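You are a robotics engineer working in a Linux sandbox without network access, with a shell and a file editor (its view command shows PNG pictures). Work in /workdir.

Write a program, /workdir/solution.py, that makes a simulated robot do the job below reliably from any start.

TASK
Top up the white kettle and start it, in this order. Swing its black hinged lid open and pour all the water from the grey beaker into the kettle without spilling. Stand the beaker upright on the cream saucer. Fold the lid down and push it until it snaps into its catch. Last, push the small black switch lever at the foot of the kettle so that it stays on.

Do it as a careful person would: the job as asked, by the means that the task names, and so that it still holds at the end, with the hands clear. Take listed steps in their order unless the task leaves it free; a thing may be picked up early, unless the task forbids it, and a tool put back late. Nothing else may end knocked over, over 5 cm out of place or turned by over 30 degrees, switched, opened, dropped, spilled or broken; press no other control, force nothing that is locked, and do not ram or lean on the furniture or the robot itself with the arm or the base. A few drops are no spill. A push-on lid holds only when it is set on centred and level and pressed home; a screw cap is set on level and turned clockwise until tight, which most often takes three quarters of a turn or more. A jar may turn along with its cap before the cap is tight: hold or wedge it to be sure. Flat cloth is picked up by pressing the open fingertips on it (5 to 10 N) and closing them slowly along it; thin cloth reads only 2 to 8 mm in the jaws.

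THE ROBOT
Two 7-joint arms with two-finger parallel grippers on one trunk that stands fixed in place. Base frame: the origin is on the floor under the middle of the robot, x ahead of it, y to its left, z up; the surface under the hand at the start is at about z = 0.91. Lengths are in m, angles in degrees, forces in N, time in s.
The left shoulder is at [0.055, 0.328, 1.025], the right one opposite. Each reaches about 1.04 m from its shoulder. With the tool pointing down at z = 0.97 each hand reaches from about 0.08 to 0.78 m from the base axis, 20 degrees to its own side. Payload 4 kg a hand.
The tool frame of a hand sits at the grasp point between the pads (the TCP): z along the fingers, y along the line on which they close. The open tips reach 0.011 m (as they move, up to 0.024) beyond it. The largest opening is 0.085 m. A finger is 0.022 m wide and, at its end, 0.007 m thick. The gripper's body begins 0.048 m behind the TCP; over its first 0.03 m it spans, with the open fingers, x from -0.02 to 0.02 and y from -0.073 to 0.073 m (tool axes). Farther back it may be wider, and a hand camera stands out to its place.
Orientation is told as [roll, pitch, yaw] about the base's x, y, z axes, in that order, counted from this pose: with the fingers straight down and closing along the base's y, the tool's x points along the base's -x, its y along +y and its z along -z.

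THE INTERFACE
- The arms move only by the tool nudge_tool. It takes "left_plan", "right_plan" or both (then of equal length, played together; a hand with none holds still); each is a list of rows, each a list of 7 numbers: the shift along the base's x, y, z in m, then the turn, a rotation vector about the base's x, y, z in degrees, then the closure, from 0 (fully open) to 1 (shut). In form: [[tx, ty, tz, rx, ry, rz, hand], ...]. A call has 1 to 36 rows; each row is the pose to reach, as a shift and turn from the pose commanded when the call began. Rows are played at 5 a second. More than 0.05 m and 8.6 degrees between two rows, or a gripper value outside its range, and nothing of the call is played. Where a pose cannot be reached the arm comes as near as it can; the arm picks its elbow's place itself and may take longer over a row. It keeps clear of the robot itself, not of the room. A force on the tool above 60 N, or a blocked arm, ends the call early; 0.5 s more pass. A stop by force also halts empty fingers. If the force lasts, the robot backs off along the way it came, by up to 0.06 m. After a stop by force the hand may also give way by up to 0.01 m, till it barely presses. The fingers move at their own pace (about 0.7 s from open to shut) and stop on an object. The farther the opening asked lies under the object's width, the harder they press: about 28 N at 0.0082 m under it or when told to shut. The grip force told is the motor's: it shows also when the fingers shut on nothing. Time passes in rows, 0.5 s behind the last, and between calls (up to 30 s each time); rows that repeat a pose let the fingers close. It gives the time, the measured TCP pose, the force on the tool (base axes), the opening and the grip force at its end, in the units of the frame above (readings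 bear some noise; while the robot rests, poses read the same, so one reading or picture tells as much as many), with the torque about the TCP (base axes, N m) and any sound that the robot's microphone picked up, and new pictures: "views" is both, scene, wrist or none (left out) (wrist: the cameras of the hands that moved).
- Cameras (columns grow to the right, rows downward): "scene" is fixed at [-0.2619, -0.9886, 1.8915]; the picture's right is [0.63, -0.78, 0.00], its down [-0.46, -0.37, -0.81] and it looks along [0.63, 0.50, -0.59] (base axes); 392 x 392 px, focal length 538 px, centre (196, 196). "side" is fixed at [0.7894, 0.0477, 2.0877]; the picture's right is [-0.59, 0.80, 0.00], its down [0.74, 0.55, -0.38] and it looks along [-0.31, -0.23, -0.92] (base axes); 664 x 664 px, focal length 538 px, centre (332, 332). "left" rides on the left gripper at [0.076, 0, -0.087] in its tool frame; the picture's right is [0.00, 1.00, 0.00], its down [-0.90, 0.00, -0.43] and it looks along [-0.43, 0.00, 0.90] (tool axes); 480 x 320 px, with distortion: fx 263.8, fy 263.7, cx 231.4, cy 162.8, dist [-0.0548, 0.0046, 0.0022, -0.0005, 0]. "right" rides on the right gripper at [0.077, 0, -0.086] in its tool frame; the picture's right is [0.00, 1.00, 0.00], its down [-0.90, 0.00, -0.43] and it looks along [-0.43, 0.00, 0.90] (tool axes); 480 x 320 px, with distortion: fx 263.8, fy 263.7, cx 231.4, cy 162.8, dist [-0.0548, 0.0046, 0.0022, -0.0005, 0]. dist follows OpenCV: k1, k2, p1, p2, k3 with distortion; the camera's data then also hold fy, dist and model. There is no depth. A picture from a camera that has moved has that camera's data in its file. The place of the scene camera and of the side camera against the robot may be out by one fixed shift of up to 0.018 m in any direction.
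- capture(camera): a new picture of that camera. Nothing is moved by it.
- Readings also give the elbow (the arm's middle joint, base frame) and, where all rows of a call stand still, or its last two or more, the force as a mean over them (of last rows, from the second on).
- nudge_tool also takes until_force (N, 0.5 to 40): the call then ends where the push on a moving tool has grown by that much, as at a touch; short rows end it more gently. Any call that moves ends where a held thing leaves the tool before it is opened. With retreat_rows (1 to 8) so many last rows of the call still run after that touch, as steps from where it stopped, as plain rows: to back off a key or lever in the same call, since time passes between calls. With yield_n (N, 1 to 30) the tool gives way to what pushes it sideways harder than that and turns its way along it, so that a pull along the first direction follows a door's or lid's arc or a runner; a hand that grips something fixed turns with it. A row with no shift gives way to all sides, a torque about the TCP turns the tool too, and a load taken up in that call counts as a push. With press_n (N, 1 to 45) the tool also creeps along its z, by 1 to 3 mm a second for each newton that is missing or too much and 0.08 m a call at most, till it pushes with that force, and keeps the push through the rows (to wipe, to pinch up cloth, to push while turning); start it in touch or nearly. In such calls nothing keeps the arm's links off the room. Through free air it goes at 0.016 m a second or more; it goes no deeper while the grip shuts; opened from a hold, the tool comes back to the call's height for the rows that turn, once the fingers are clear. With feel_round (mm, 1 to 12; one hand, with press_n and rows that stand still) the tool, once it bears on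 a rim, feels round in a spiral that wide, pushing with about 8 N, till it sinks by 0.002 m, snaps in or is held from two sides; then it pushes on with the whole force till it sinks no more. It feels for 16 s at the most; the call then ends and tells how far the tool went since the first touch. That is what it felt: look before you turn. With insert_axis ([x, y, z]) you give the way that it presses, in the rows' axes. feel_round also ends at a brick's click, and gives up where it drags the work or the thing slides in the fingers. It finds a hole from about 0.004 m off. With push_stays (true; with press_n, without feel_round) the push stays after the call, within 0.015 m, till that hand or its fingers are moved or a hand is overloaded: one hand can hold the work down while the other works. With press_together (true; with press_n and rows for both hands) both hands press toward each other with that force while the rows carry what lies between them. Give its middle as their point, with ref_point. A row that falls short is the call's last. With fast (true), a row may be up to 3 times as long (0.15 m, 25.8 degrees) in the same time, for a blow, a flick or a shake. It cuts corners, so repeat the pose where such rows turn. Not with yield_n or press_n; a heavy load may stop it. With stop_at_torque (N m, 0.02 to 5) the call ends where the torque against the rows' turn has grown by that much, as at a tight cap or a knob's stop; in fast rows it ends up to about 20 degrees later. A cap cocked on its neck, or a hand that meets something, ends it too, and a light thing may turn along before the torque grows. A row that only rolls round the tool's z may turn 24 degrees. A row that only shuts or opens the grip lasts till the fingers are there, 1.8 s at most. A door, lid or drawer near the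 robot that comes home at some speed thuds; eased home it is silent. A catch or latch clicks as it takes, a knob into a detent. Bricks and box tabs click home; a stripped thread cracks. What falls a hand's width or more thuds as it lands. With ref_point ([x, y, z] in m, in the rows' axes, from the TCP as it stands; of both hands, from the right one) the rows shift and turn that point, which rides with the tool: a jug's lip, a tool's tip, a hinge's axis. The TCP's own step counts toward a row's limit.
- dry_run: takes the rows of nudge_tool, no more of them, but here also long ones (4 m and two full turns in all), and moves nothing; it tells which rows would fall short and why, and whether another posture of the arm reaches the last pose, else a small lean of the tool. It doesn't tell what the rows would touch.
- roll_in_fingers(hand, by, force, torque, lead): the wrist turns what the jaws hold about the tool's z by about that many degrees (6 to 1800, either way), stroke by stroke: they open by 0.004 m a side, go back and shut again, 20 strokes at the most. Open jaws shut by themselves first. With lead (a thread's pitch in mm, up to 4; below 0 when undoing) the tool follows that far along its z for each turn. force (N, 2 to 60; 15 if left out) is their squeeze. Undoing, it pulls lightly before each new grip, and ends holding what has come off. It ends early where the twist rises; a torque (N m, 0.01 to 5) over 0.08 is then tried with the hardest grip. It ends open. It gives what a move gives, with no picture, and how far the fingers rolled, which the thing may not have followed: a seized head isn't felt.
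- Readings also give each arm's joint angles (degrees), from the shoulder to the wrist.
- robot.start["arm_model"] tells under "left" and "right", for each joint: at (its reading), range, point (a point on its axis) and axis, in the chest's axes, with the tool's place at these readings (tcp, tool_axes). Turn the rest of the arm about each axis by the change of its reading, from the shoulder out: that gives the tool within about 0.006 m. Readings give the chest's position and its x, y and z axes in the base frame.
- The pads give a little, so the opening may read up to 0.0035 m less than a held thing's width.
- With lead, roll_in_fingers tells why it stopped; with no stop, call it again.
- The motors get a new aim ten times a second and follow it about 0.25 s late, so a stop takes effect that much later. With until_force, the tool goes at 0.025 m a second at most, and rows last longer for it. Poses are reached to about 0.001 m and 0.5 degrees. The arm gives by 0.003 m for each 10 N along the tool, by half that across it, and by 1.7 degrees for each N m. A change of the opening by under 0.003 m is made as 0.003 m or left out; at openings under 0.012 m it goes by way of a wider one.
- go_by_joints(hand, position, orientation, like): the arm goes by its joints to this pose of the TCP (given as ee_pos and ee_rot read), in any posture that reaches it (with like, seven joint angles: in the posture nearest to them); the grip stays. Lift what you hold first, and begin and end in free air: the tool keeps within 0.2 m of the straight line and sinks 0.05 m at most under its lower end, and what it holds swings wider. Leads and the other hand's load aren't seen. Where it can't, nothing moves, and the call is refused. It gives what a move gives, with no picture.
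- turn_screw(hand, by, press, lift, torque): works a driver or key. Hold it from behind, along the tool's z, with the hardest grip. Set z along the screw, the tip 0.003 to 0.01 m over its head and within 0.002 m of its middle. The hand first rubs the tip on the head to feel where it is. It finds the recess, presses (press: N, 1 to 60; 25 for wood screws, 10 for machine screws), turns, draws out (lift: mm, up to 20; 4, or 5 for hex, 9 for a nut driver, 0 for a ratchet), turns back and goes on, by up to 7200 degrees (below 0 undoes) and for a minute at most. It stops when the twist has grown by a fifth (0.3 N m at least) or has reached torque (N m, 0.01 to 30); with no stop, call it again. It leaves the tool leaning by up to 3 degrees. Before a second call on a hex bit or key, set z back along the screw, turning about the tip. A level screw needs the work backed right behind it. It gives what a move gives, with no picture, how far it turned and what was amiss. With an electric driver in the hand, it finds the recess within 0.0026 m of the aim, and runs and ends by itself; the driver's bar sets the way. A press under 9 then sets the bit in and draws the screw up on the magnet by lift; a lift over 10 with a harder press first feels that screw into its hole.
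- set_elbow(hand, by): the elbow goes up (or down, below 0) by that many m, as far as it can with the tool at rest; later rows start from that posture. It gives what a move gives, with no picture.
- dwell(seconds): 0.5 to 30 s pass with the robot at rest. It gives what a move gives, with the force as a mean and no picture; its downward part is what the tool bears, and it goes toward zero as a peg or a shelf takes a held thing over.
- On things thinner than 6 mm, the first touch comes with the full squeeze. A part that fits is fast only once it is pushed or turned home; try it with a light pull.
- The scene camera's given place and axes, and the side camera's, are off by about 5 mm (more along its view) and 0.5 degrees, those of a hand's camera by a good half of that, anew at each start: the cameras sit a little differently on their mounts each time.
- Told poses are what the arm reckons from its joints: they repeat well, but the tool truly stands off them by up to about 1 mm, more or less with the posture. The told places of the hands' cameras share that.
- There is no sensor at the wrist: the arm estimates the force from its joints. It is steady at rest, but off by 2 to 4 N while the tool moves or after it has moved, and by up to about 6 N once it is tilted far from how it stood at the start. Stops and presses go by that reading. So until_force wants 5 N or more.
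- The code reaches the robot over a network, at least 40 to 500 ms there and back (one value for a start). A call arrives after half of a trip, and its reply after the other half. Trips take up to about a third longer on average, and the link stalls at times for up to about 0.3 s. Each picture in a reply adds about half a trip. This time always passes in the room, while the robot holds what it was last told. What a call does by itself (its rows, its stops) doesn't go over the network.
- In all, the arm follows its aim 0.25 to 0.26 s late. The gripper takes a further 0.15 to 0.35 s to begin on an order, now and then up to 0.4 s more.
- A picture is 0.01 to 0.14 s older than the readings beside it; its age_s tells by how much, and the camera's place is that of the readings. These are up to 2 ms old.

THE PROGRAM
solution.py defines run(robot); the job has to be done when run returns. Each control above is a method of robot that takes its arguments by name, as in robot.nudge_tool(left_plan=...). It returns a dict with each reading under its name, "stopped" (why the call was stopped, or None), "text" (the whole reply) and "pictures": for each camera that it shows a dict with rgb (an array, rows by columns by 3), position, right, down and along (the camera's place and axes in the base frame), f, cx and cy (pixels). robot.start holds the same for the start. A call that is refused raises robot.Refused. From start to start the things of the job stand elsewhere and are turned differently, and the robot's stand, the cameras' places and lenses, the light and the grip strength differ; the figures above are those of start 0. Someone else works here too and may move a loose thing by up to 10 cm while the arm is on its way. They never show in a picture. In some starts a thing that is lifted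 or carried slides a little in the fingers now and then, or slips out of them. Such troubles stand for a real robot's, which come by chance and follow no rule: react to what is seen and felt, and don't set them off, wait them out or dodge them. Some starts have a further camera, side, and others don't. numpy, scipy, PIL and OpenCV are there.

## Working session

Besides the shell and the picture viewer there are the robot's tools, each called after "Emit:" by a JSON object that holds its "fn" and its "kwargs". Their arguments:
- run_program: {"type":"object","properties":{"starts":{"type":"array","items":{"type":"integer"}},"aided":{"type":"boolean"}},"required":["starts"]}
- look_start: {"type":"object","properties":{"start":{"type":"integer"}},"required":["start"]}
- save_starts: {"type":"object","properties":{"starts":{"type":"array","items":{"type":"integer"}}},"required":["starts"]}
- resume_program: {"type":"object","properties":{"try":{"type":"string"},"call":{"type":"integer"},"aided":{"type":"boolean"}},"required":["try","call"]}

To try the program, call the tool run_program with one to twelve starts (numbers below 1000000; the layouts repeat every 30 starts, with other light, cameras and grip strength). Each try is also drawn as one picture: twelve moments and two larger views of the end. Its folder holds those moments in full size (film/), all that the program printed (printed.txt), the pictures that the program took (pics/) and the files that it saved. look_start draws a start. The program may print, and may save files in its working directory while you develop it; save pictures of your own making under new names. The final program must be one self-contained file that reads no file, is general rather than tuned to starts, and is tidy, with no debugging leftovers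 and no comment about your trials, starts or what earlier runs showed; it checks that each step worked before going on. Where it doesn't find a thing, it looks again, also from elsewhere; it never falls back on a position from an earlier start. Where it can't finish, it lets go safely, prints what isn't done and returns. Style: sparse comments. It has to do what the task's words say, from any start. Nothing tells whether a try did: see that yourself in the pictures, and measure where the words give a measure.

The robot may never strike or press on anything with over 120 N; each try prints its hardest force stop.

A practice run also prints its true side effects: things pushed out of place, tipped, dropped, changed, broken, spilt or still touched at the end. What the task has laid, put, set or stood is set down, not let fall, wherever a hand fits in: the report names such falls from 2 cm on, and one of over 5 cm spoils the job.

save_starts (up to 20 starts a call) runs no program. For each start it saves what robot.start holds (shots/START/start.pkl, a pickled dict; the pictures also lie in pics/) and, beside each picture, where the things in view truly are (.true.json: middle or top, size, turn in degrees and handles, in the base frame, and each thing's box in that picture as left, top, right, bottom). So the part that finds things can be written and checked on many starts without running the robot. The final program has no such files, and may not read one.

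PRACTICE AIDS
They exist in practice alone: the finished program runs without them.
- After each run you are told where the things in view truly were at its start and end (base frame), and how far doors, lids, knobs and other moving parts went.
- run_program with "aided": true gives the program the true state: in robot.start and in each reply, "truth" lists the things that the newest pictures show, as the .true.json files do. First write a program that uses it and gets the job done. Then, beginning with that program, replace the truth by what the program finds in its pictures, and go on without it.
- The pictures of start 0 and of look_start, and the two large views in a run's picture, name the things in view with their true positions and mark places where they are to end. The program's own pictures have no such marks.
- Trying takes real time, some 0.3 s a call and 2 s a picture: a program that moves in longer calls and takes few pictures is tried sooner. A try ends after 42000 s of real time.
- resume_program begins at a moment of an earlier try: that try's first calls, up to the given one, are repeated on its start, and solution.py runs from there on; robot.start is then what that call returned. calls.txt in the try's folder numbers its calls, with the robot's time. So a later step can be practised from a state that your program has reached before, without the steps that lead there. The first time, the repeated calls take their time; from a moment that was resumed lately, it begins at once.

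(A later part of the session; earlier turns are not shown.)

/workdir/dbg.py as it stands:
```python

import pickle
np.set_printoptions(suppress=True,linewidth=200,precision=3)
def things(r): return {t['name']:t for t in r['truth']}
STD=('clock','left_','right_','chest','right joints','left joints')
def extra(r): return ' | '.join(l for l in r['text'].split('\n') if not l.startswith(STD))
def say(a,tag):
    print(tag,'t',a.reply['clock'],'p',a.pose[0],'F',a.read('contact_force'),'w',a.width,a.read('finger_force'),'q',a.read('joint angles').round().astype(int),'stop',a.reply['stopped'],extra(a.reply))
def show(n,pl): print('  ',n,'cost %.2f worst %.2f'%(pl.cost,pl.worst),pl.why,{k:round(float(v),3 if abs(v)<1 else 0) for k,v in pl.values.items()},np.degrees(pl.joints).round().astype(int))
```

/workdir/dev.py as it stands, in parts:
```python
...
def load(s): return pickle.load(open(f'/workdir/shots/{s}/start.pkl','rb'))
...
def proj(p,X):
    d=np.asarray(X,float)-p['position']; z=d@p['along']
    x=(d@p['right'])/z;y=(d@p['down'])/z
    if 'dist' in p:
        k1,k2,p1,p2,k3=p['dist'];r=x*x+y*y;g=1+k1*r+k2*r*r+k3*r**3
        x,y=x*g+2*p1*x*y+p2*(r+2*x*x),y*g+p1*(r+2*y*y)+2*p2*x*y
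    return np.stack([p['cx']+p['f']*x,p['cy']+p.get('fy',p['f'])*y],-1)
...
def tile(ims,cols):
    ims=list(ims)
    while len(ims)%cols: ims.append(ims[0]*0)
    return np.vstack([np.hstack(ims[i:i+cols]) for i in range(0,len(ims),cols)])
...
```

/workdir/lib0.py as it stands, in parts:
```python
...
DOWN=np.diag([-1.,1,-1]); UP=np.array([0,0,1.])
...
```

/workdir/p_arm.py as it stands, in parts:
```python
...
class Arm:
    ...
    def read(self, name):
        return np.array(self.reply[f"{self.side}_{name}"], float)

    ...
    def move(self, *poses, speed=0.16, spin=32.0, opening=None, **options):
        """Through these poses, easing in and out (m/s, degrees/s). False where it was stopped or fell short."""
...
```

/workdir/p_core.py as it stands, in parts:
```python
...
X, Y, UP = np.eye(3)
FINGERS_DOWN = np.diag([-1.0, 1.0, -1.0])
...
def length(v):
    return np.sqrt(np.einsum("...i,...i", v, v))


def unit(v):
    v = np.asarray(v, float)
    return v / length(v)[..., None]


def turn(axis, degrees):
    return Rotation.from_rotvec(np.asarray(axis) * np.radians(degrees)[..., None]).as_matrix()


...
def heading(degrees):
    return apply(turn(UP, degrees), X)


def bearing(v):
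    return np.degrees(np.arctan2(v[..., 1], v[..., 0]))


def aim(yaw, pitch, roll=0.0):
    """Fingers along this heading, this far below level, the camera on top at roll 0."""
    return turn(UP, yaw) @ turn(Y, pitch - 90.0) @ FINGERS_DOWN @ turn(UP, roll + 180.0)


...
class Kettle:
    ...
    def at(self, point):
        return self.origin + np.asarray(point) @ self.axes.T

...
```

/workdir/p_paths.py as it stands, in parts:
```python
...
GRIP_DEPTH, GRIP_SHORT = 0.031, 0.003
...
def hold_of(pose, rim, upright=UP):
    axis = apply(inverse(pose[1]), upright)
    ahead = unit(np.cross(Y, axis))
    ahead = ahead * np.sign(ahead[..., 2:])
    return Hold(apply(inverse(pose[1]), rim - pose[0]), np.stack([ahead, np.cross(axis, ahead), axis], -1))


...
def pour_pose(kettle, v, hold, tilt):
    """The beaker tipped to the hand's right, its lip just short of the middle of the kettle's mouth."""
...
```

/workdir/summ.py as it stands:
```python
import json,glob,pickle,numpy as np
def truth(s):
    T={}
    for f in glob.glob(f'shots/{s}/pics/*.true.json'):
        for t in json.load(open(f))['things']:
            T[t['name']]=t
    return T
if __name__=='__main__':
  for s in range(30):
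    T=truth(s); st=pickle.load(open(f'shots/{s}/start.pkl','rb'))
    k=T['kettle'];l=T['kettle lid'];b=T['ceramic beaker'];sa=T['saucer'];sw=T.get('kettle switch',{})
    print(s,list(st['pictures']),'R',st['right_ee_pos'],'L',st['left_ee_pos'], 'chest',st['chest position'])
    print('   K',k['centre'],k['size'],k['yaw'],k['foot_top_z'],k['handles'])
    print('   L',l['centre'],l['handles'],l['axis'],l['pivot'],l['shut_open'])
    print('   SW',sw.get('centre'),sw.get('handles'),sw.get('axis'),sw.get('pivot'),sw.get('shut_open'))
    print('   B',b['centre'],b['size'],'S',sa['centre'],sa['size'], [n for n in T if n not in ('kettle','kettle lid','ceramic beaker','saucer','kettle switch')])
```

View /workdir/v/a.png

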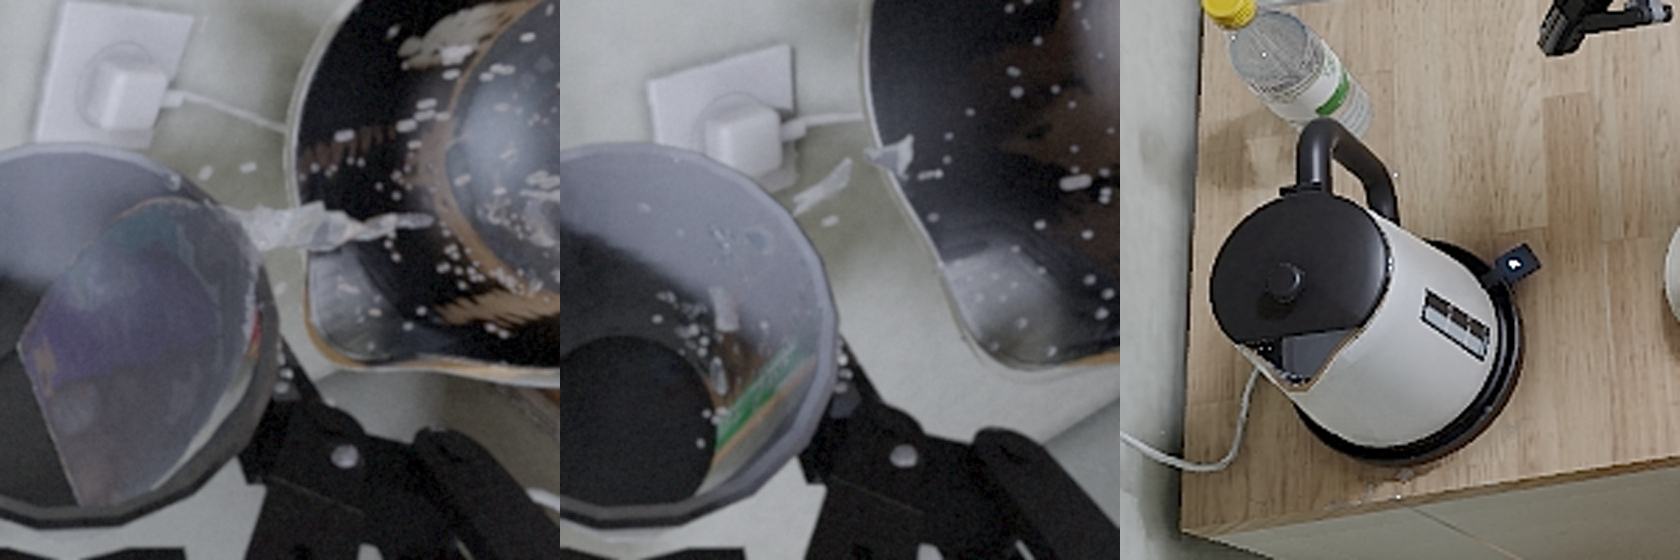

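```bash
cd /workdir; grep -n " 7[34]\.[0-9] s" runs/006_start0/calls.txt; cat > e5.py <<'E'
def run(robot):
    LOG=[];k=Kettle(0.7957,-0.4917,-45.)
    a=Arm(robot,'right') if 'arm_model' in robot.start else None
    a.opening=0
    p,R=a.pose;f=unit(R[:,2]*[1,1,0])
    hold=hold_of(a.pose,p+GRIP_DEPTH*UP+GRIP_SHORT*f)
    v=dict(way=45.,way_end=-48.,lean=23.,height=0.06)
    def look(tag,c='right'):
        LOG.append((tag,c,robot.capture(camera=c)['pictures'][c],a.pose,a.width,None));pickle.dump(LOG,open('log.pkl','wb'))
    a.move(*[pour_pose(k,v,hold,t) for t in np.linspace(0,112,12)[1:]],spin=SPIN);say(a,'poured')
    robot.dwell(seconds=2);look('full')
    ready=pour_pose(k,v,hold,0.)
    a.move(*[pour_pose(k,v,hold,t) for t in np.linspace(112,0,9)[1:]],(ready[0]-0.14*k.axes[:,0],ready[1]));look('front')
    a.move((k.at([-0.16,0.13,1.12]),aim(k.yaw+5,60)),(k.at([-0.11,0.14,1.02]),aim(k.yaw+5,50)));say(a,'look');look('counter')
E
mk(){ (cat p_core.py p_paths.py p_arm.py dbg.py; echo "$1"; cat e5.py) > solution.py; }; mk SPIN=35
```

```text
40:40 73.2 s nudge_tool
41:41 73.4 s capture
```

Emit:
{"fn": "resume_program", "kwargs": {"try": "runs/006_start0", "call": 40}}

```text
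start 0: the program ran to its end; ended at 92 s after 7 calls; force stops 0; side effects: pot is still touched; picture: runs/007_start0/film.png
truly, at the start (base frame, m): kettle lid middle [0.796, -0.492, 1.125], turned to -0.0 degrees (shut 0.0, open 82.0); ceramic beaker middle [0.395, -0.364, 0.958], turned -43.0 degrees; kettle middle [0.775, -0.512, 1.024], turned -135.0 degrees; saucer middle [0.581, -0.307, 0.92], turned -72.0 degrees; kettle switch middle [0.69, -0.46, 0.948], turned to 0.0 degrees (shut 0.0, open 14.0); handkerchief middle [0.349, 0.467, 0.88], its own corners [[0.355, 0.331, 0.88], [0.483, 0.468, 0.88], [0.345, 0.596, 0.881], [0.218, 0.459, 0.881]], 100% lying open; linen napkin middle [0.548, 0.265, 0.88], its own corners [[0.548, 0.067, 0.88], [0.746, 0.265, 0.88], [0.548, 0.463, 0.88], [0.35, 0.265, 0.88]], 100% lying open; ironing board middle [0.562, 0.251, 0.439], turned 135.0 degrees; top drawer middle [0.589, -0.423, 0.78], slid to 0.0 (shut 0.0, open 0.475)
truly, at the end (base frame, m): kettle lid middle [0.759, -0.528, 1.182], turned to 82.0 degrees (shut 0.0, open 82.0); ceramic beaker middle [0.815, -0.314, 1.004], turned -136.0 degrees; kettle middle [0.775, -0.513, 1.024], turned -137.0 degrees; saucer middle [0.581, -0.307, 0.92], turned -72.0 degrees; kettle switch middle [0.692, -0.459, 0.948], turned to 0.0 degrees (shut 0.0, open 14.0); kettle base middle [0.798, -0.489, 0.921], turned -135.0 degrees; kettle cord middle [0.929, -0.557, 0.961]; handkerchief middle [0.349, 0.467, 0.88], its own corners [[0.355, 0.331, 0.88], [0.483, 0.468, 0.88], [0.345, 0.596, 0.881], [0.218, 0.459, 0.881]], 100% lying open; kettle plug middle [0.967, -0.571, 1.1], turned -135.0 degrees; linen napkin middle [0.548, 0.265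, 0.88], its own corners [[0.548, 0.067, 0.88], [0.746, 0.265, 0.88], [0.548, 0.463, 0.88], [0.35, 0.265, 0.88]], 100% lying open; iron heat dial middle [0.82, -0.007, 0.958], turned to 0.0 degrees (shut 0.0, open 270.0); iron middle [0.831, -0.017, 0.955], turned 135.0 degrees; top drawer middle [0.589, -0.423, 0.78], slid to 0.0 (shut 0.0, open 0.475); ironing board middle [0.562, 0.251, 0.439], turned 135.0 degrees; water bottle middle [0.686, -0.686, 1.016], turned -135.0 degrees; lid middle [0.686, -0.686, 1.12], turned -135.0 degrees
truly, parts that move: kettle lid turns from 0 (shut) to 82 (open) degrees: -0 at the start, -0 to 82 on the way, 82 at the end; kettle switch turns from 0 (shut) to 14 (open) degrees: 0 at the start, 0 to 0 on the way, 0 at the end; top drawer slides from 0 (shut) to 475 (open) mm: 0 at the start, 0 to 0 on the way, 0 at the end; second drawer slides from 0 (shut) to 475 (open) mm: 0 at the start, 0 to 0 on the way, 0 at the end; iron heat dial turns from 0 (shut) to 270 (open) degrees: 0 at the start, 0 to 0 on the way, 0 at the end
poured t 78.7 p [ 0.827 -0.488  1.228] F [ 0.8  1.6 -2.8] w 0.0716 27.2 q [-151  -82  -53   58  -66   49 -151] stop None 
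look t 92.0 p [ 0.817 -0.315  1.02 ] F [-1.8 -0.2 -1.4] w 0.0716 26.2 q [-145  -70  -82   51  -64   71  -21] stop None
```

```bash
cd /workdir; sed -i 's/^SPIN=35/SPIN=18/' solution.py
```

```text
(no output)
```

Emit:
{"fn": "resume_program", "kwargs": {"try": "runs/006_start0", "call": 40}}

```text
start 0: the program ran to its end; ended at 98 s after 8 calls; force stops 0; side effects: pot is still touched; picture: runs/008_start0/film.png
truly, at the start (base frame, m): kettle lid middle [0.796, -0.492, 1.125], turned to -0.0 degrees (shut 0.0, open 82.0); ceramic beaker middle [0.395, -0.364, 0.958], turned -43.0 degrees; kettle middle [0.775, -0.512, 1.024], turned -135.0 degrees; saucer middle [0.581, -0.307, 0.92], turned -72.0 degrees; kettle switch middle [0.69, -0.46, 0.948], turned to 0.0 degrees (shut 0.0, open 14.0); handkerchief middle [0.349, 0.467, 0.88], its own corners [[0.355, 0.331, 0.88], [0.483, 0.468, 0.88], [0.345, 0.596, 0.881], [0.218, 0.459, 0.881]], 100% lying open; linen napkin middle [0.548, 0.265, 0.88], its own corners [[0.548, 0.067, 0.88], [0.746, 0.265, 0.88], [0.548, 0.463, 0.88], [0.35, 0.265, 0.88]], 100% lying open; ironing board middle [0.562, 0.251, 0.439], turned 135.0 degrees; top drawer middle [0.589, -0.423, 0.78], slid to 0.0 (shut 0.0, open 0.475)
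truly, at the end (base frame, m): kettle lid middle [0.759, -0.528, 1.182], turned to 82.0 degrees (shut 0.0, open 82.0); ceramic beaker middle [0.815, -0.314, 1.003], turned -136.0 degrees; kettle middle [0.775, -0.513, 1.024], turned -137.0 degrees; saucer middle [0.581, -0.307, 0.92], turned -72.0 degrees; kettle switch middle [0.692, -0.459, 0.948], turned to 0.0 degrees (shut 0.0, open 14.0); kettle base middle [0.798, -0.489, 0.921], turned -135.0 degrees; kettle cord middle [0.929, -0.557, 0.961]; handkerchief middle [0.349, 0.467, 0.88], its own corners [[0.355, 0.331, 0.88], [0.483, 0.468, 0.88], [0.345, 0.596, 0.881], [0.218, 0.459, 0.881]], 100% lying open; kettle plug middle [0.967, -0.571, 1.1], turned -135.0 degrees; linen napkin middle [0.548, 0.265, 0.88], its own corners [[0.548, 0.067, 0.88], [0.746, 0.265, 0.88], [0.548, 0.463, 0.88], [0.35, 0.265, 0.88]], 100% lying open; iron heat dial middle [0.82, -0.007, 0.958], turned to 0.0 degrees (shut 0.0, open 270.0); iron middle [0.831, -0.017, 0.955], turned 135.0 degrees; top drawer middle [0.589, -0.423, 0.78], slid to 0.0 (shut 0.0, open 0.475); ironing board middle [0.562, 0.251, 0.439], turned 135.0 degrees; water bottle middle [0.686, -0.686, 1.016], turned -135.0 degrees; lid middle [0.686, -0.686, 1.12], turned -135.0 degrees
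truly, parts that move: kettle lid turns from 0 (shut) to 82 (open) degrees: -0 at the start, -0 to 82 on the way, 82 at the end; kettle switch turns from 0 (shut) to 14 (open) degrees: 0 at the start, 0 to 0 on the way, 0 at the end; top drawer slides from 0 (shut) to 475 (open) mm: 0 at the start, 0 to 0 on the way, 0 at the end; iron heat dial turns from 0 (shut) to 270 (open) degrees: 0 at the start, 0 to 0 on the way, 0 at the end
poured t 84.2 p [ 0.827 -0.488  1.229] F [-0.5  2.4 -1.6] w 0.0716 27.5 q [-150  -82  -53   58  -66   49 -151] stop None 
look t 97.3 p [ 0.817 -0.316  1.02 ] F [-0.7  1.  -1.6] w 0.0716 27.2 q [-145  -70  -82   51  -64   71  -21] stop None
```

```bash
cd /workdir; cat > pv.py <<'E'
import sys
from dev import *
ims=[]
f=lambda im:(255*(im[:,:,::-1]/255.)**0.7).astype(np.uint8)
for r in sys.argv[1:]:
    L=pickle.load(open(glob.glob(f'runs/{r}*/log.pkl')[0],'rb'))
    g=lambda t:[e for e in L if e[0]==t][0][2]['rgb']
    ims+=[cv2.resize(f(g(t)),(720,480),interpolation=cv2.INTER_CUBIC) for t in ('full','counter')]
cv2.imwrite('v/a.png',tile(ims,2))
E
python3 pv.py 007 008
```

```text
(no output)
```

View /workdir/v/a.png

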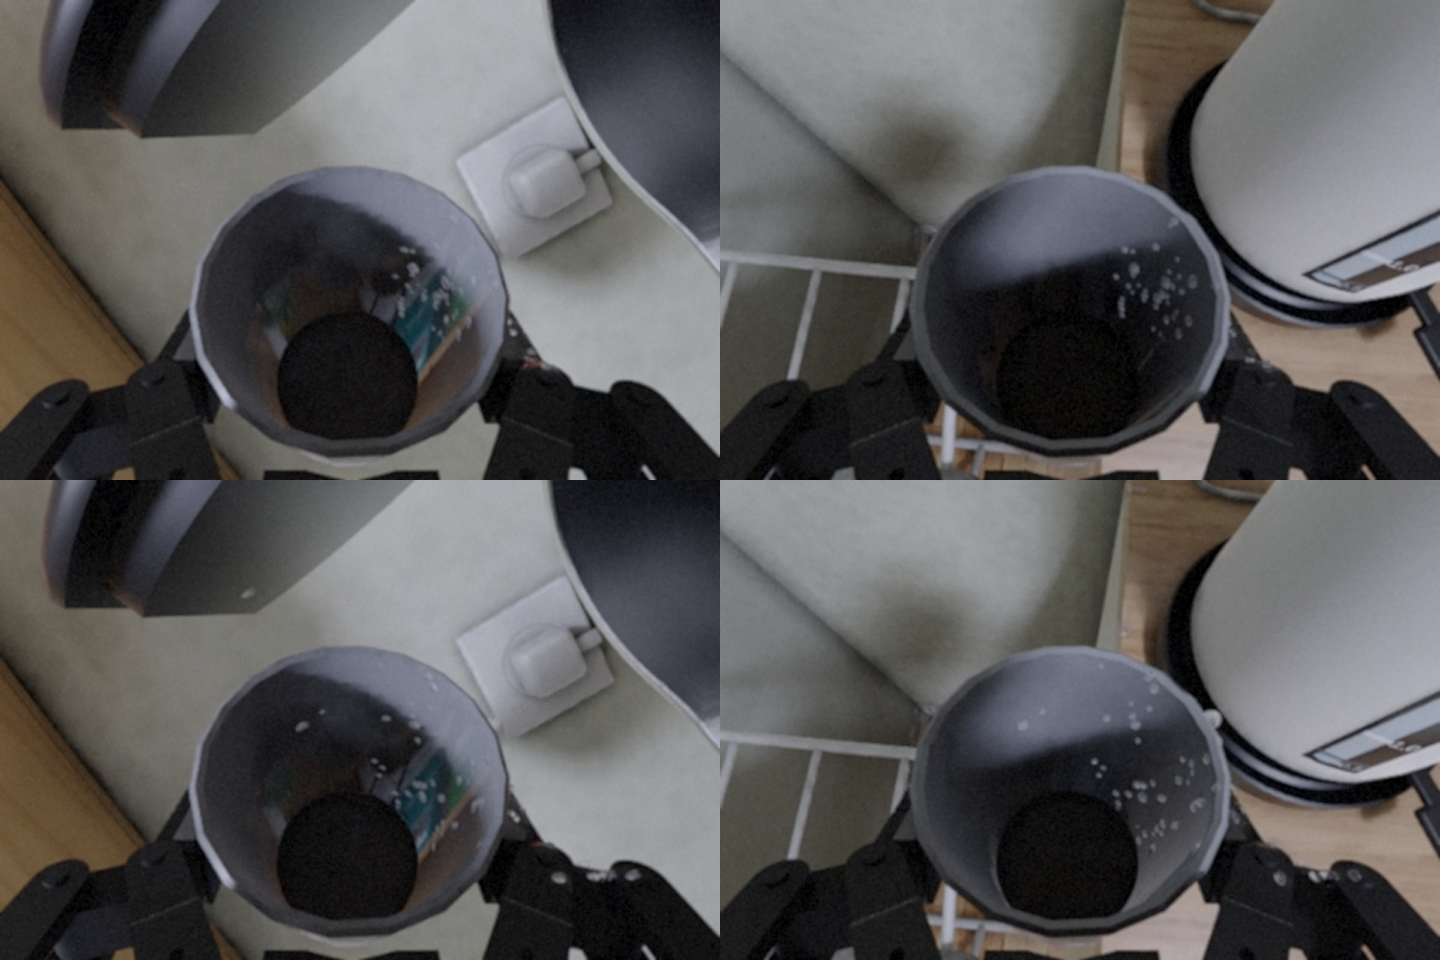

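```bash
cd /workdir; python3 -c "
from dev import *
from lib0 import *
ims=[];acc=0
for s in range(30):
    st=load(s)
    for side in('left','right'):
        acc=acc+st['pictures'][side]['rgb'].astype(float)/60
for s,side in((0,'left'),(7,'left')):
    st=load(s);p=st['pictures'][side]
    R=Rot.from_euler('xyz',st[side+'_ee_rot'],degrees=True).as_matrix()@DOWN;t=np.array(st[side+'_ee_pos'])
    print((p['position']-t)@R,p['right']@R,p['down']@R,p['along']@R)
    im=cv2.resize((255*(p['rgb'][180:,:,::-1]/255.)**0.5).astype(np.uint8),None,fx=4,fy=4,interpolation=cv2.INTER_CUBIC)
    for sg in(1,-1):
        P=np.array([[x,sg*y,z] for x in(-.011,.011) for y in(.0427,.049) for z in(-.026,.011)])
        for q in proj(p,t+P@R.T): cv2.circle(im,(int((q[0]+.5)*4),int((q[1]-180+.5)*4)),3,(0,0,255),-1)
    ims.append(im)
ims.append(cv2.resize((255*(acc[180:,:,::-1]/255.)**0.5).astype(np.uint8),None,fx=4,fy=4,interpolation=cv2.INTER_CUBIC))
cv2.imwrite('v/a.png',np.vstack(ims))
print({(round(load(s)['pictures']['right']['f'],1),load(s)['pictures']['right']['cx'],load(s)['pictures']['left']['cy']) for s in range(30)})"
```

```text
[ 0.0769  0.001  -0.0871] [-3.e-04  1.e+00  1.e-03] [-9.026e-01  1.000e-04 -4.307e-01] [-0.4307 -0.0011  0.9026]
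[ 0.0768  0.0007 -0.0869] [ 0.0011  1.     -0.001 ] [-9.023e-01  5.000e-04 -4.310e-01] [-0.431   0.0013  0.9023]
{(263.8, 231.4, 162.8)}
```

View /workdir/v/a.png

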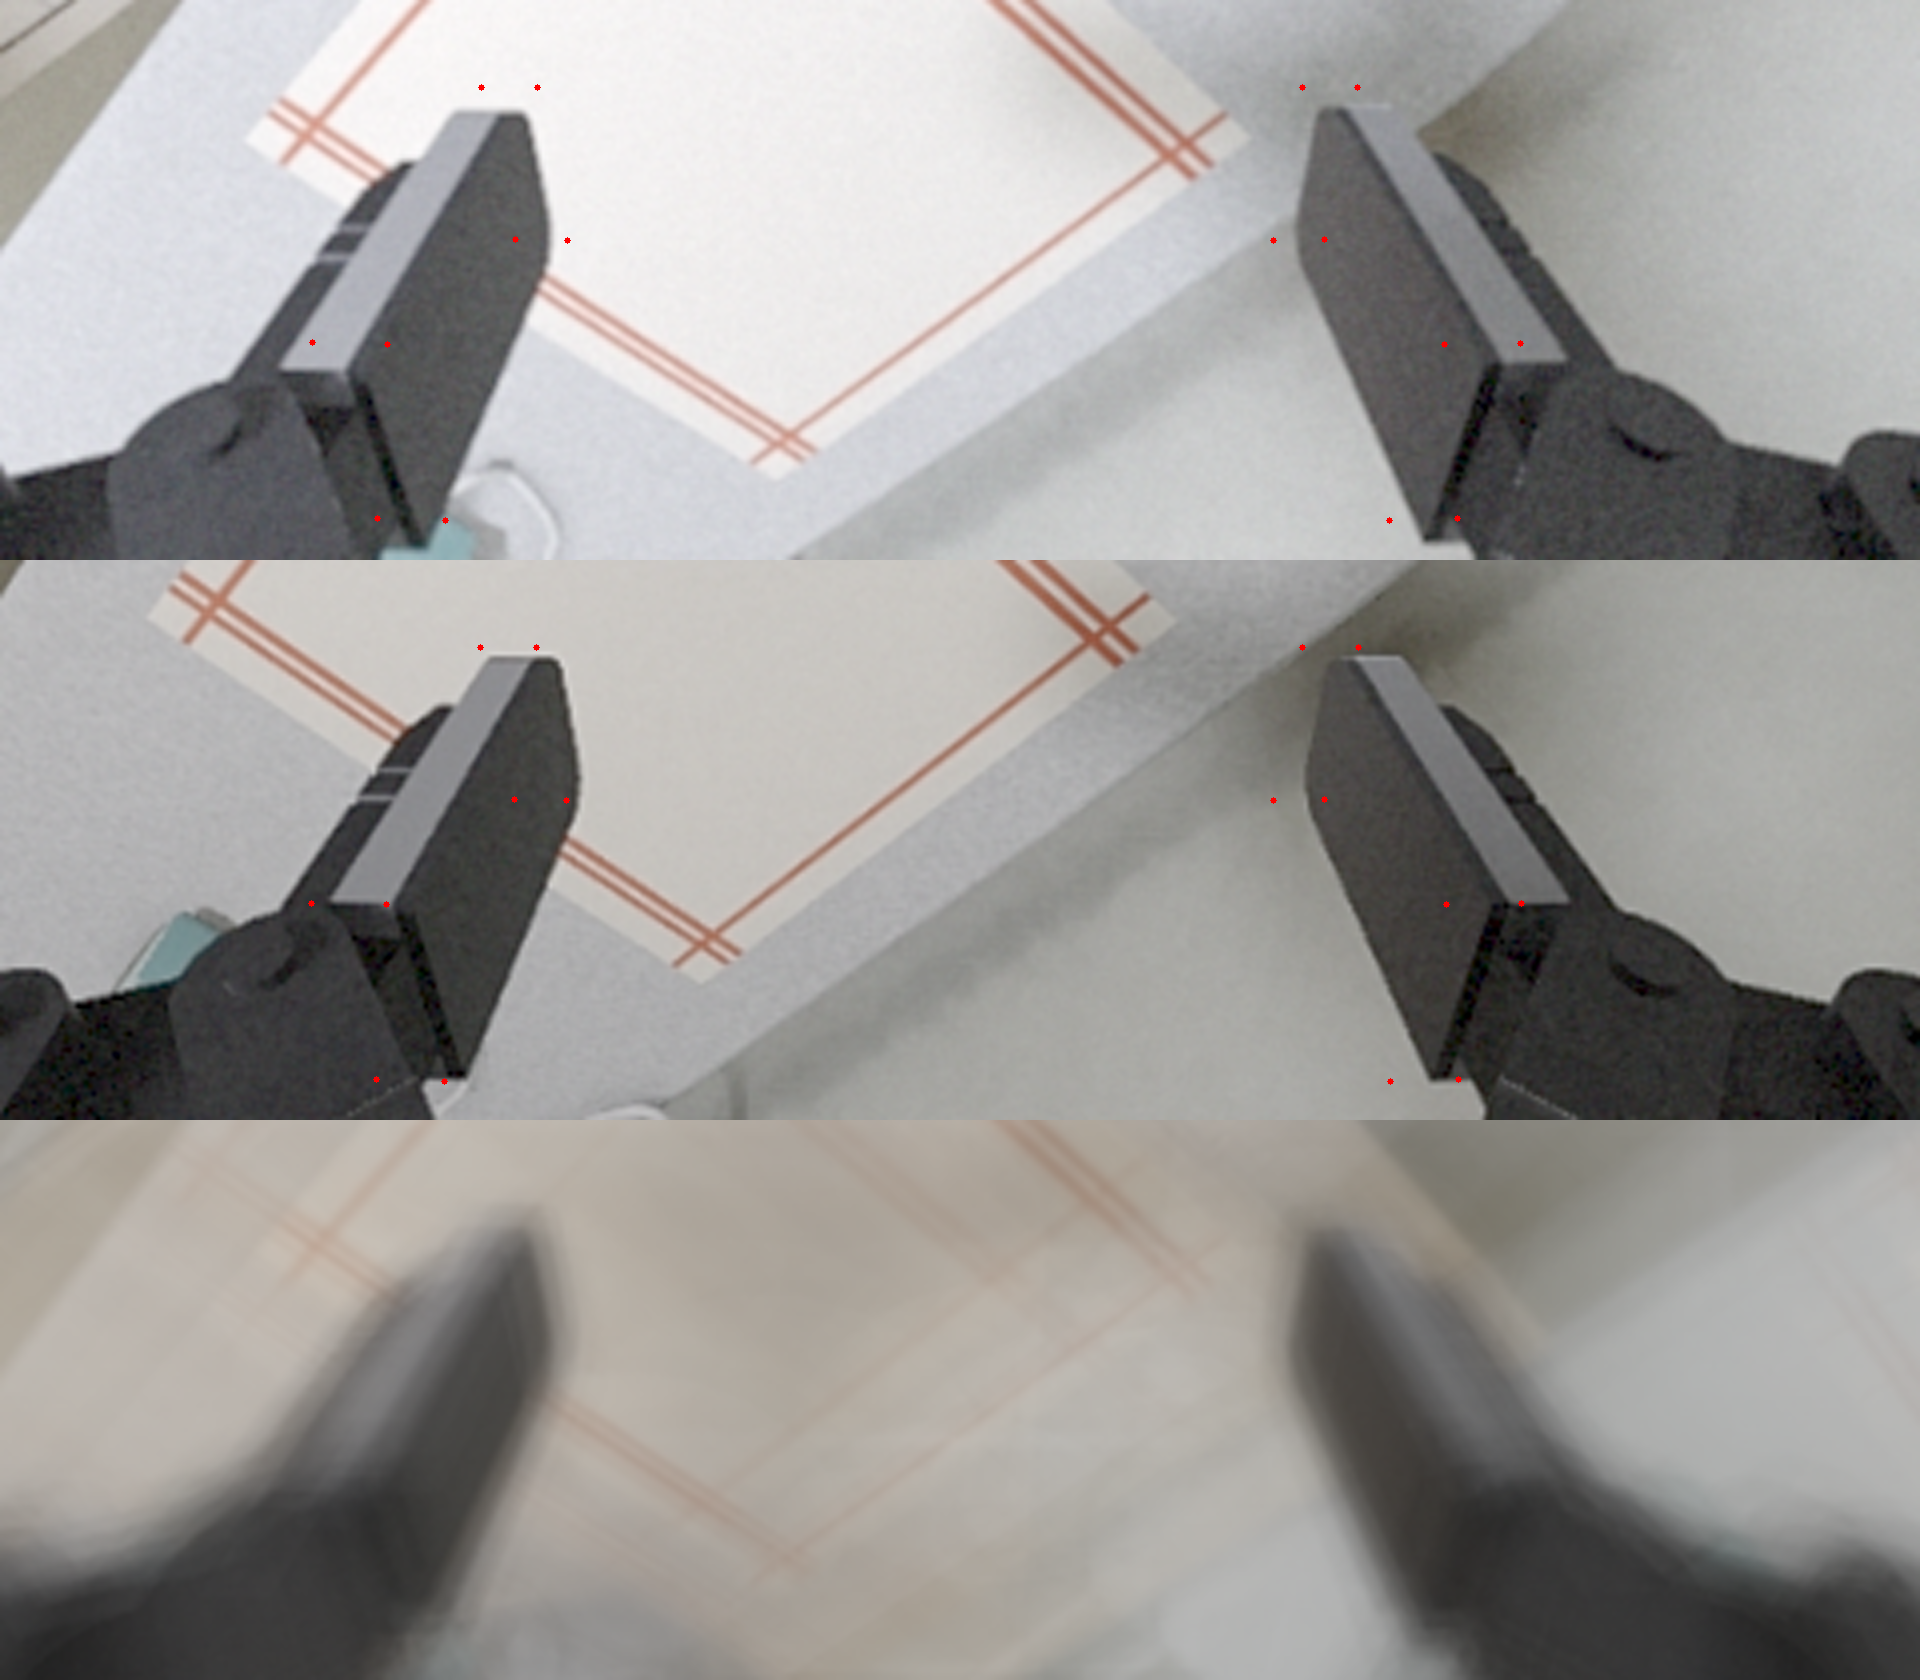

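```bash
cd /workdir; cat > p_view.py <<'E'


# ---------------------------------------------------------------- pictures

def ramp(value, zero, one):
    return np.clip((value - zero) / (one - zero), 0, 1)


def ring(radius, z, count=48):
    return radius * heading(np.arange(count) * 360.0 / count) + z * UP


class View:
    """One picture with its camera's place, and a mask of what the robot hides in it."""

    def __init__(self, picture):
        self.picture = picture
        self.position = np.array(picture["position"], float)
        self.axes = Rotation.from_matrix(np.array([picture[k] for k in ("right", "down", "along")], float).T).as_matrix()
        self.rgb = cv2.GaussianBlur(np.asarray(picture["rgb"], np.float32), (0, 0), 0.6)
        grey = self.rgb.mean(2)
        self.light = grey / np.percentile(grey, 85)
        soft = cv2.GaussianBlur(self.rgb, (0, 0), 0.7)
        self.warmth = (soft[..., 0] - soft[..., 2]) / (soft.sum(2) + 20)
        self.free = np.ones(grey.shape, np.float32)

    def corrected(self, change):
        """The camera's place after a shift (m) and a turn (degrees) in its own axes."""
        return self.position + self.axes @ change[:3], self.axes @ turn(change[3:], 1.0)

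    def project(self, points, place=None):
        position, axes = place or (self.position, self.axes)
        c, d = self.picture, (points - position) @ axes
        depth = np.maximum(d[..., 2], 1e-3)
        x, y = np.clip(d[..., 0] / depth, -2, 2), np.clip(d[..., 1] / depth, -2, 2)
        k1, k2, p1, p2, k3 = c.get("dist", np.zeros(5))
        r = x * x + y * y
        gain = 1 + r * (k1 + r * (k2 + r * k3))
        u = x * gain + 2 * p1 * x * y + p2 * (r + 2 * x * x)
        v = y * gain + 2 * p2 * x * y + p1 * (r + 2 * y * y)
        return np.stack([c["cx"] - 0.5 + c["f"] * u, c["cy"] - 0.5 + c.get("fy", c["f"]) * v], -1)

    def scale(self, point):
        """Pixels a metre at a point."""
        return self.picture["f"] / max((point - self.position) @ self.axes[:, 2], 0.02)

    @staticmethod
    def sample(image, pixels):
        flat = pixels.reshape(len(pixels), -1, 2).astype(np.float32)
        values = cv2.remap(image, flat, None, cv2.INTER_LINEAR, borderMode=cv2.BORDER_CONSTANT)
        return values.reshape(*pixels.shape[:-1], *image.shape[2:])

    def paint(self, image, points, value):
        hull = cv2.convexHull(np.round(self.project(points) * 16).astype(np.int32))
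        cv2.fillConvexPoly(image, hull, value, shift=4)

    def hide(self, points):
        if ((points - self.position) @ self.axes[:, 2]).min() > 0.005:
            self.paint(self.free, points, 0)

    def hide_balls(self, middles, radii):
        for middle, radius in zip(middles, radii):
            self.hide(middle + ring(radius, 0, 12) @ self.axes.T)

    def outline(self, points, step=3.0):
        """Evenly spaced points on the silhouette of a convex part, as mixes of its corners, with outward normals."""
        pixels = self.project(points)
        first = cv2.convexHull(pixels.astype(np.float32), returnPoints=False)[:, 0]
        second = np.roll(first, -1)
        sides = pixels[second] - pixels[first]
        ends = np.cumsum(length(sides) + 1e-9)
        along = np.arange(step / 2, ends[-1], max(step, ends[-1] / 200))
        i = np.searchsorted(ends, along)
        share = (1 - (ends[i] - along) / length(sides[i]))[:, None]
        return (first[i], second[i], share), unit(sides[i][:, ::-1] * [1, -1])

    def edges(self, image, pixels, normals, reach, rising):
        """Where the strongest edge lies along each normal (pixels), and how strong it is."""
        steps = np.arange(-reach - 1, reach + 1.01, 0.5)
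        line = pixels[:, None] + steps[:, None] * normals[:, None]
        side = (normals[:, ::-1] * [1, -1])[:, None]
        profile = sum(self.sample(image, line + s * side) for s in (-1, 0, 1)) / 3
        slope = profile[:, 2:] - profile[:, :-2]
        strength = np.maximum(slope, 0) if rising else length(slope)
        peak = (strength[:, 1:-1] >= strength[:, :-2]) & (strength[:, 1:-1] > strength[:, 2:])
        i = np.argmax(strength[:, 1:-1] * peak * np.exp(-0.5 * (steps[2:-2] / reach) ** 2), 1) + 1
        a, b, c = (strength[np.arange(len(i)), i + k] for k in (-1, 0, 1))
        offset = steps[i + 1] + 0.25 * (a - c) / np.minimum(a - 2 * b + c, -1e-9)
        found = peak.any(1) & (self.sample(self.free, line).min(1) > 0.99)
        return np.where(found, offset, 0), b * found


def mix(points, corners):
    first, second, share = corners
    return points[first] + (points[second] - points[first]) * share


def fit_edges(trace, guess, spread, reaches):
    """Moves a model's outline onto the edges of a picture.

    trace(values, reach) gives a function from values to pixels, their normals, and the offsets and weights of the
    edges found. Returns the values, the share of the outline that lies on an edge, and the number of its points.
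    """
    guess, spread = np.array(guess, float), np.array(spread, float)
    values, share, count = guess.copy(), 0.0, 0
    for reach in reaches:
        pixels, normals, offsets, weights = trace(values, reach)
        count = len(offsets)
        if np.count_nonzero(weights) < 12:
            return values, 0.0, count
        here = pixels(values)
        J = np.stack([((pixels(values + 0.01 * s) - here) * normals).sum(1) / 0.01 for s in np.diag(spread)], 1)
        step = np.zeros(len(values))
        for width in (reach / 2, reach / 3, reach / 4, reach / 4):
            w = weights / (1 + ((offsets - J @ step) / max(width, 0.5)) ** 2) ** 2
            step = np.linalg.solve((J.T * w) @ J + np.eye(len(step)), (J.T * w) @ offsets - (values - guess) / spread)
        values = values + step * spread
        share = float(np.mean((np.abs(offsets - J @ step) < 1.2) & (weights > 0.25)))
    return values, share, count
E
cat > vdev.py <<'E'
exec(open('/workdir/p_core.py').read()+open('/workdir/p_paths.py').read()+open('/workdir/p_view.py').read())
from dev import load,truth,tile,pickle,glob
np.set_printoptions(suppress=True,linewidth=200,precision=4)
def tool(st,side): return np.array(st[side+'_ee_pos']),Rotation.from_euler('xyz',st[side+'_ee_rot'],degrees=True).as_matrix()@FINGERS_DOWN
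def tk(T): l=T['kettle lid'];return Kettle(*l['centre'][:2],bearing(np.array(l['axis'])))
E
cat > cal.py <<'E'
from vdev import *
from scipy.optimize import least_squares
D=[(s,side,load(s)) for s in range(30) for side in('left','right')]
for side in('left','right'):
    M=[((View(st['pictures'][side]).position-tool(st,side)[0])@tool(st,side)[1],Rotation.from_matrix(tool(st,side)[1].T@View(st['pictures'][side]).axes).as_rotvec(degrees=True)) for s,sd,st in D if sd==side]
    M=np.array(M);print(side,M.mean(0),M.std(0))
mp=M.mean(0)[0];mR=Rotation.from_rotvec(M.mean(0)[1],degrees=True).as_matrix();print(mR)
def tv(pic):
    v=View(pic);v.position,v.axes=mp,mR;return v
v=tv(load(7)['pictures']['left'])
px=lambda a:(np.array(a,float)-[0,560])/4-.5+[0,180]
g=0.04265
C=np.array([[.011,-g-.0063,-.0265],[.011,g+.0063,-.0265],[-.011,-g,-.0265],[-.011,g,-.0265],[.011,-g-.0063,.011],[.011,g+.0063,.011]])
U=px([[331,903],[1571,903],[468,1078],[1432,1080],[488,657],[1400,657]])
sp=np.array([.003]*3+[.3]*3)
r=least_squares(lambda c:np.r_[(v.project(C,v.corrected(c))-U).ravel()*2,c/sp],np.zeros(6));print(r.x,r.fun)
pl=v.corrected(r.x)
def back(uv,ax,val):
    def f(t):
        P=np.insert(t,ax,val);return v.project(P,pl)-px(uv)
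    return np.insert(least_squares(f,[0,0.] if ax==1 else [0.05,-0.02],x_scale=.01).x,ax,val)
segs=[((1325,675),(1309,755),1,g),((1325,843),(1425,1062),1,g),((1535,807),(1603,896),0,.007),((1448,707),(1490,740),0,.007),((1625,913),(1670,931),0,.0135),((1675,934),(1718,972),0,.0135),((1742,987),(1822,1001),0,.008),((1850,978),(1900,971),0,.0135),((1438,1080),(1468,1080),0,-.011),((1345,657),(1395,657),0,.011)]
S=np.array([[back(a,ax,val),back(b,ax,val)] for a,b,ax,val in segs]);print(S*1000)
pickle.dump((mp,mR,S,r.x),open('fing0.pkl','wb'))
E
python3 cal.py
```

```text
left [[  0.0769   0.0009  -0.0869]
 [-19.9947 -19.9757  88.3896]] [[0.0003 0.0002 0.0002]
 [0.071  0.0513 0.0595]]
right [[  0.076   -0.0004  -0.0872]
 [-19.9797 -19.9821  88.3748]] [[0.0002 0.0001 0.0002]
 [0.0712 0.0674 0.0559]]
[[ 0.0001 -0.9027 -0.4302]
 [ 1.      0.0001 -0.    ]
 [ 0.     -0.4302  0.9027]]
[-0.0015  0.0008  0.0012  0.5898 -0.1339 -0.0197] [ 0.6434  0.7032 -0.4504  0.6797 -1.3896  5.148   0.2594  4.0696  6.8853 -6.663  -5.8312 -6.4852 -0.5101  0.2767  0.3916  1.9658 -0.4463 -0.0656]
[[[  6.7072  42.65    11.3238]
  [ -4.5818  42.65    11.3916]]

 [[-10.1678  42.65     2.9674]
  [-10.2557  42.65   -24.4546]]

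 [[  7.      55.2624 -10.8139]
  [  7.      55.5139 -21.9016]]

 [[  7.      53.8152   4.8445]
  [  7.      55.7201  -0.7963]]

 [[ 13.5     50.751  -29.8252]
  [ 13.5     53.1749 -31.6466]]

 [[ 13.5     53.3802 -31.938 ]
  [ 13.5     54.3863 -35.4352]]

 [[  8.      60.4104 -32.3024]
  [  8.      65.8367 -33.827 ]]

 [[ 13.5     63.8136 -36.3626]
  [ 13.5     68.0723 -35.9422]]

 [[-11.      43.474  -25.7267]
  [-11.      46.1808 -25.8065]]

 [[ 11.      43.177    8.4969]
  [ 11.      48.6756   8.4509]]]
```

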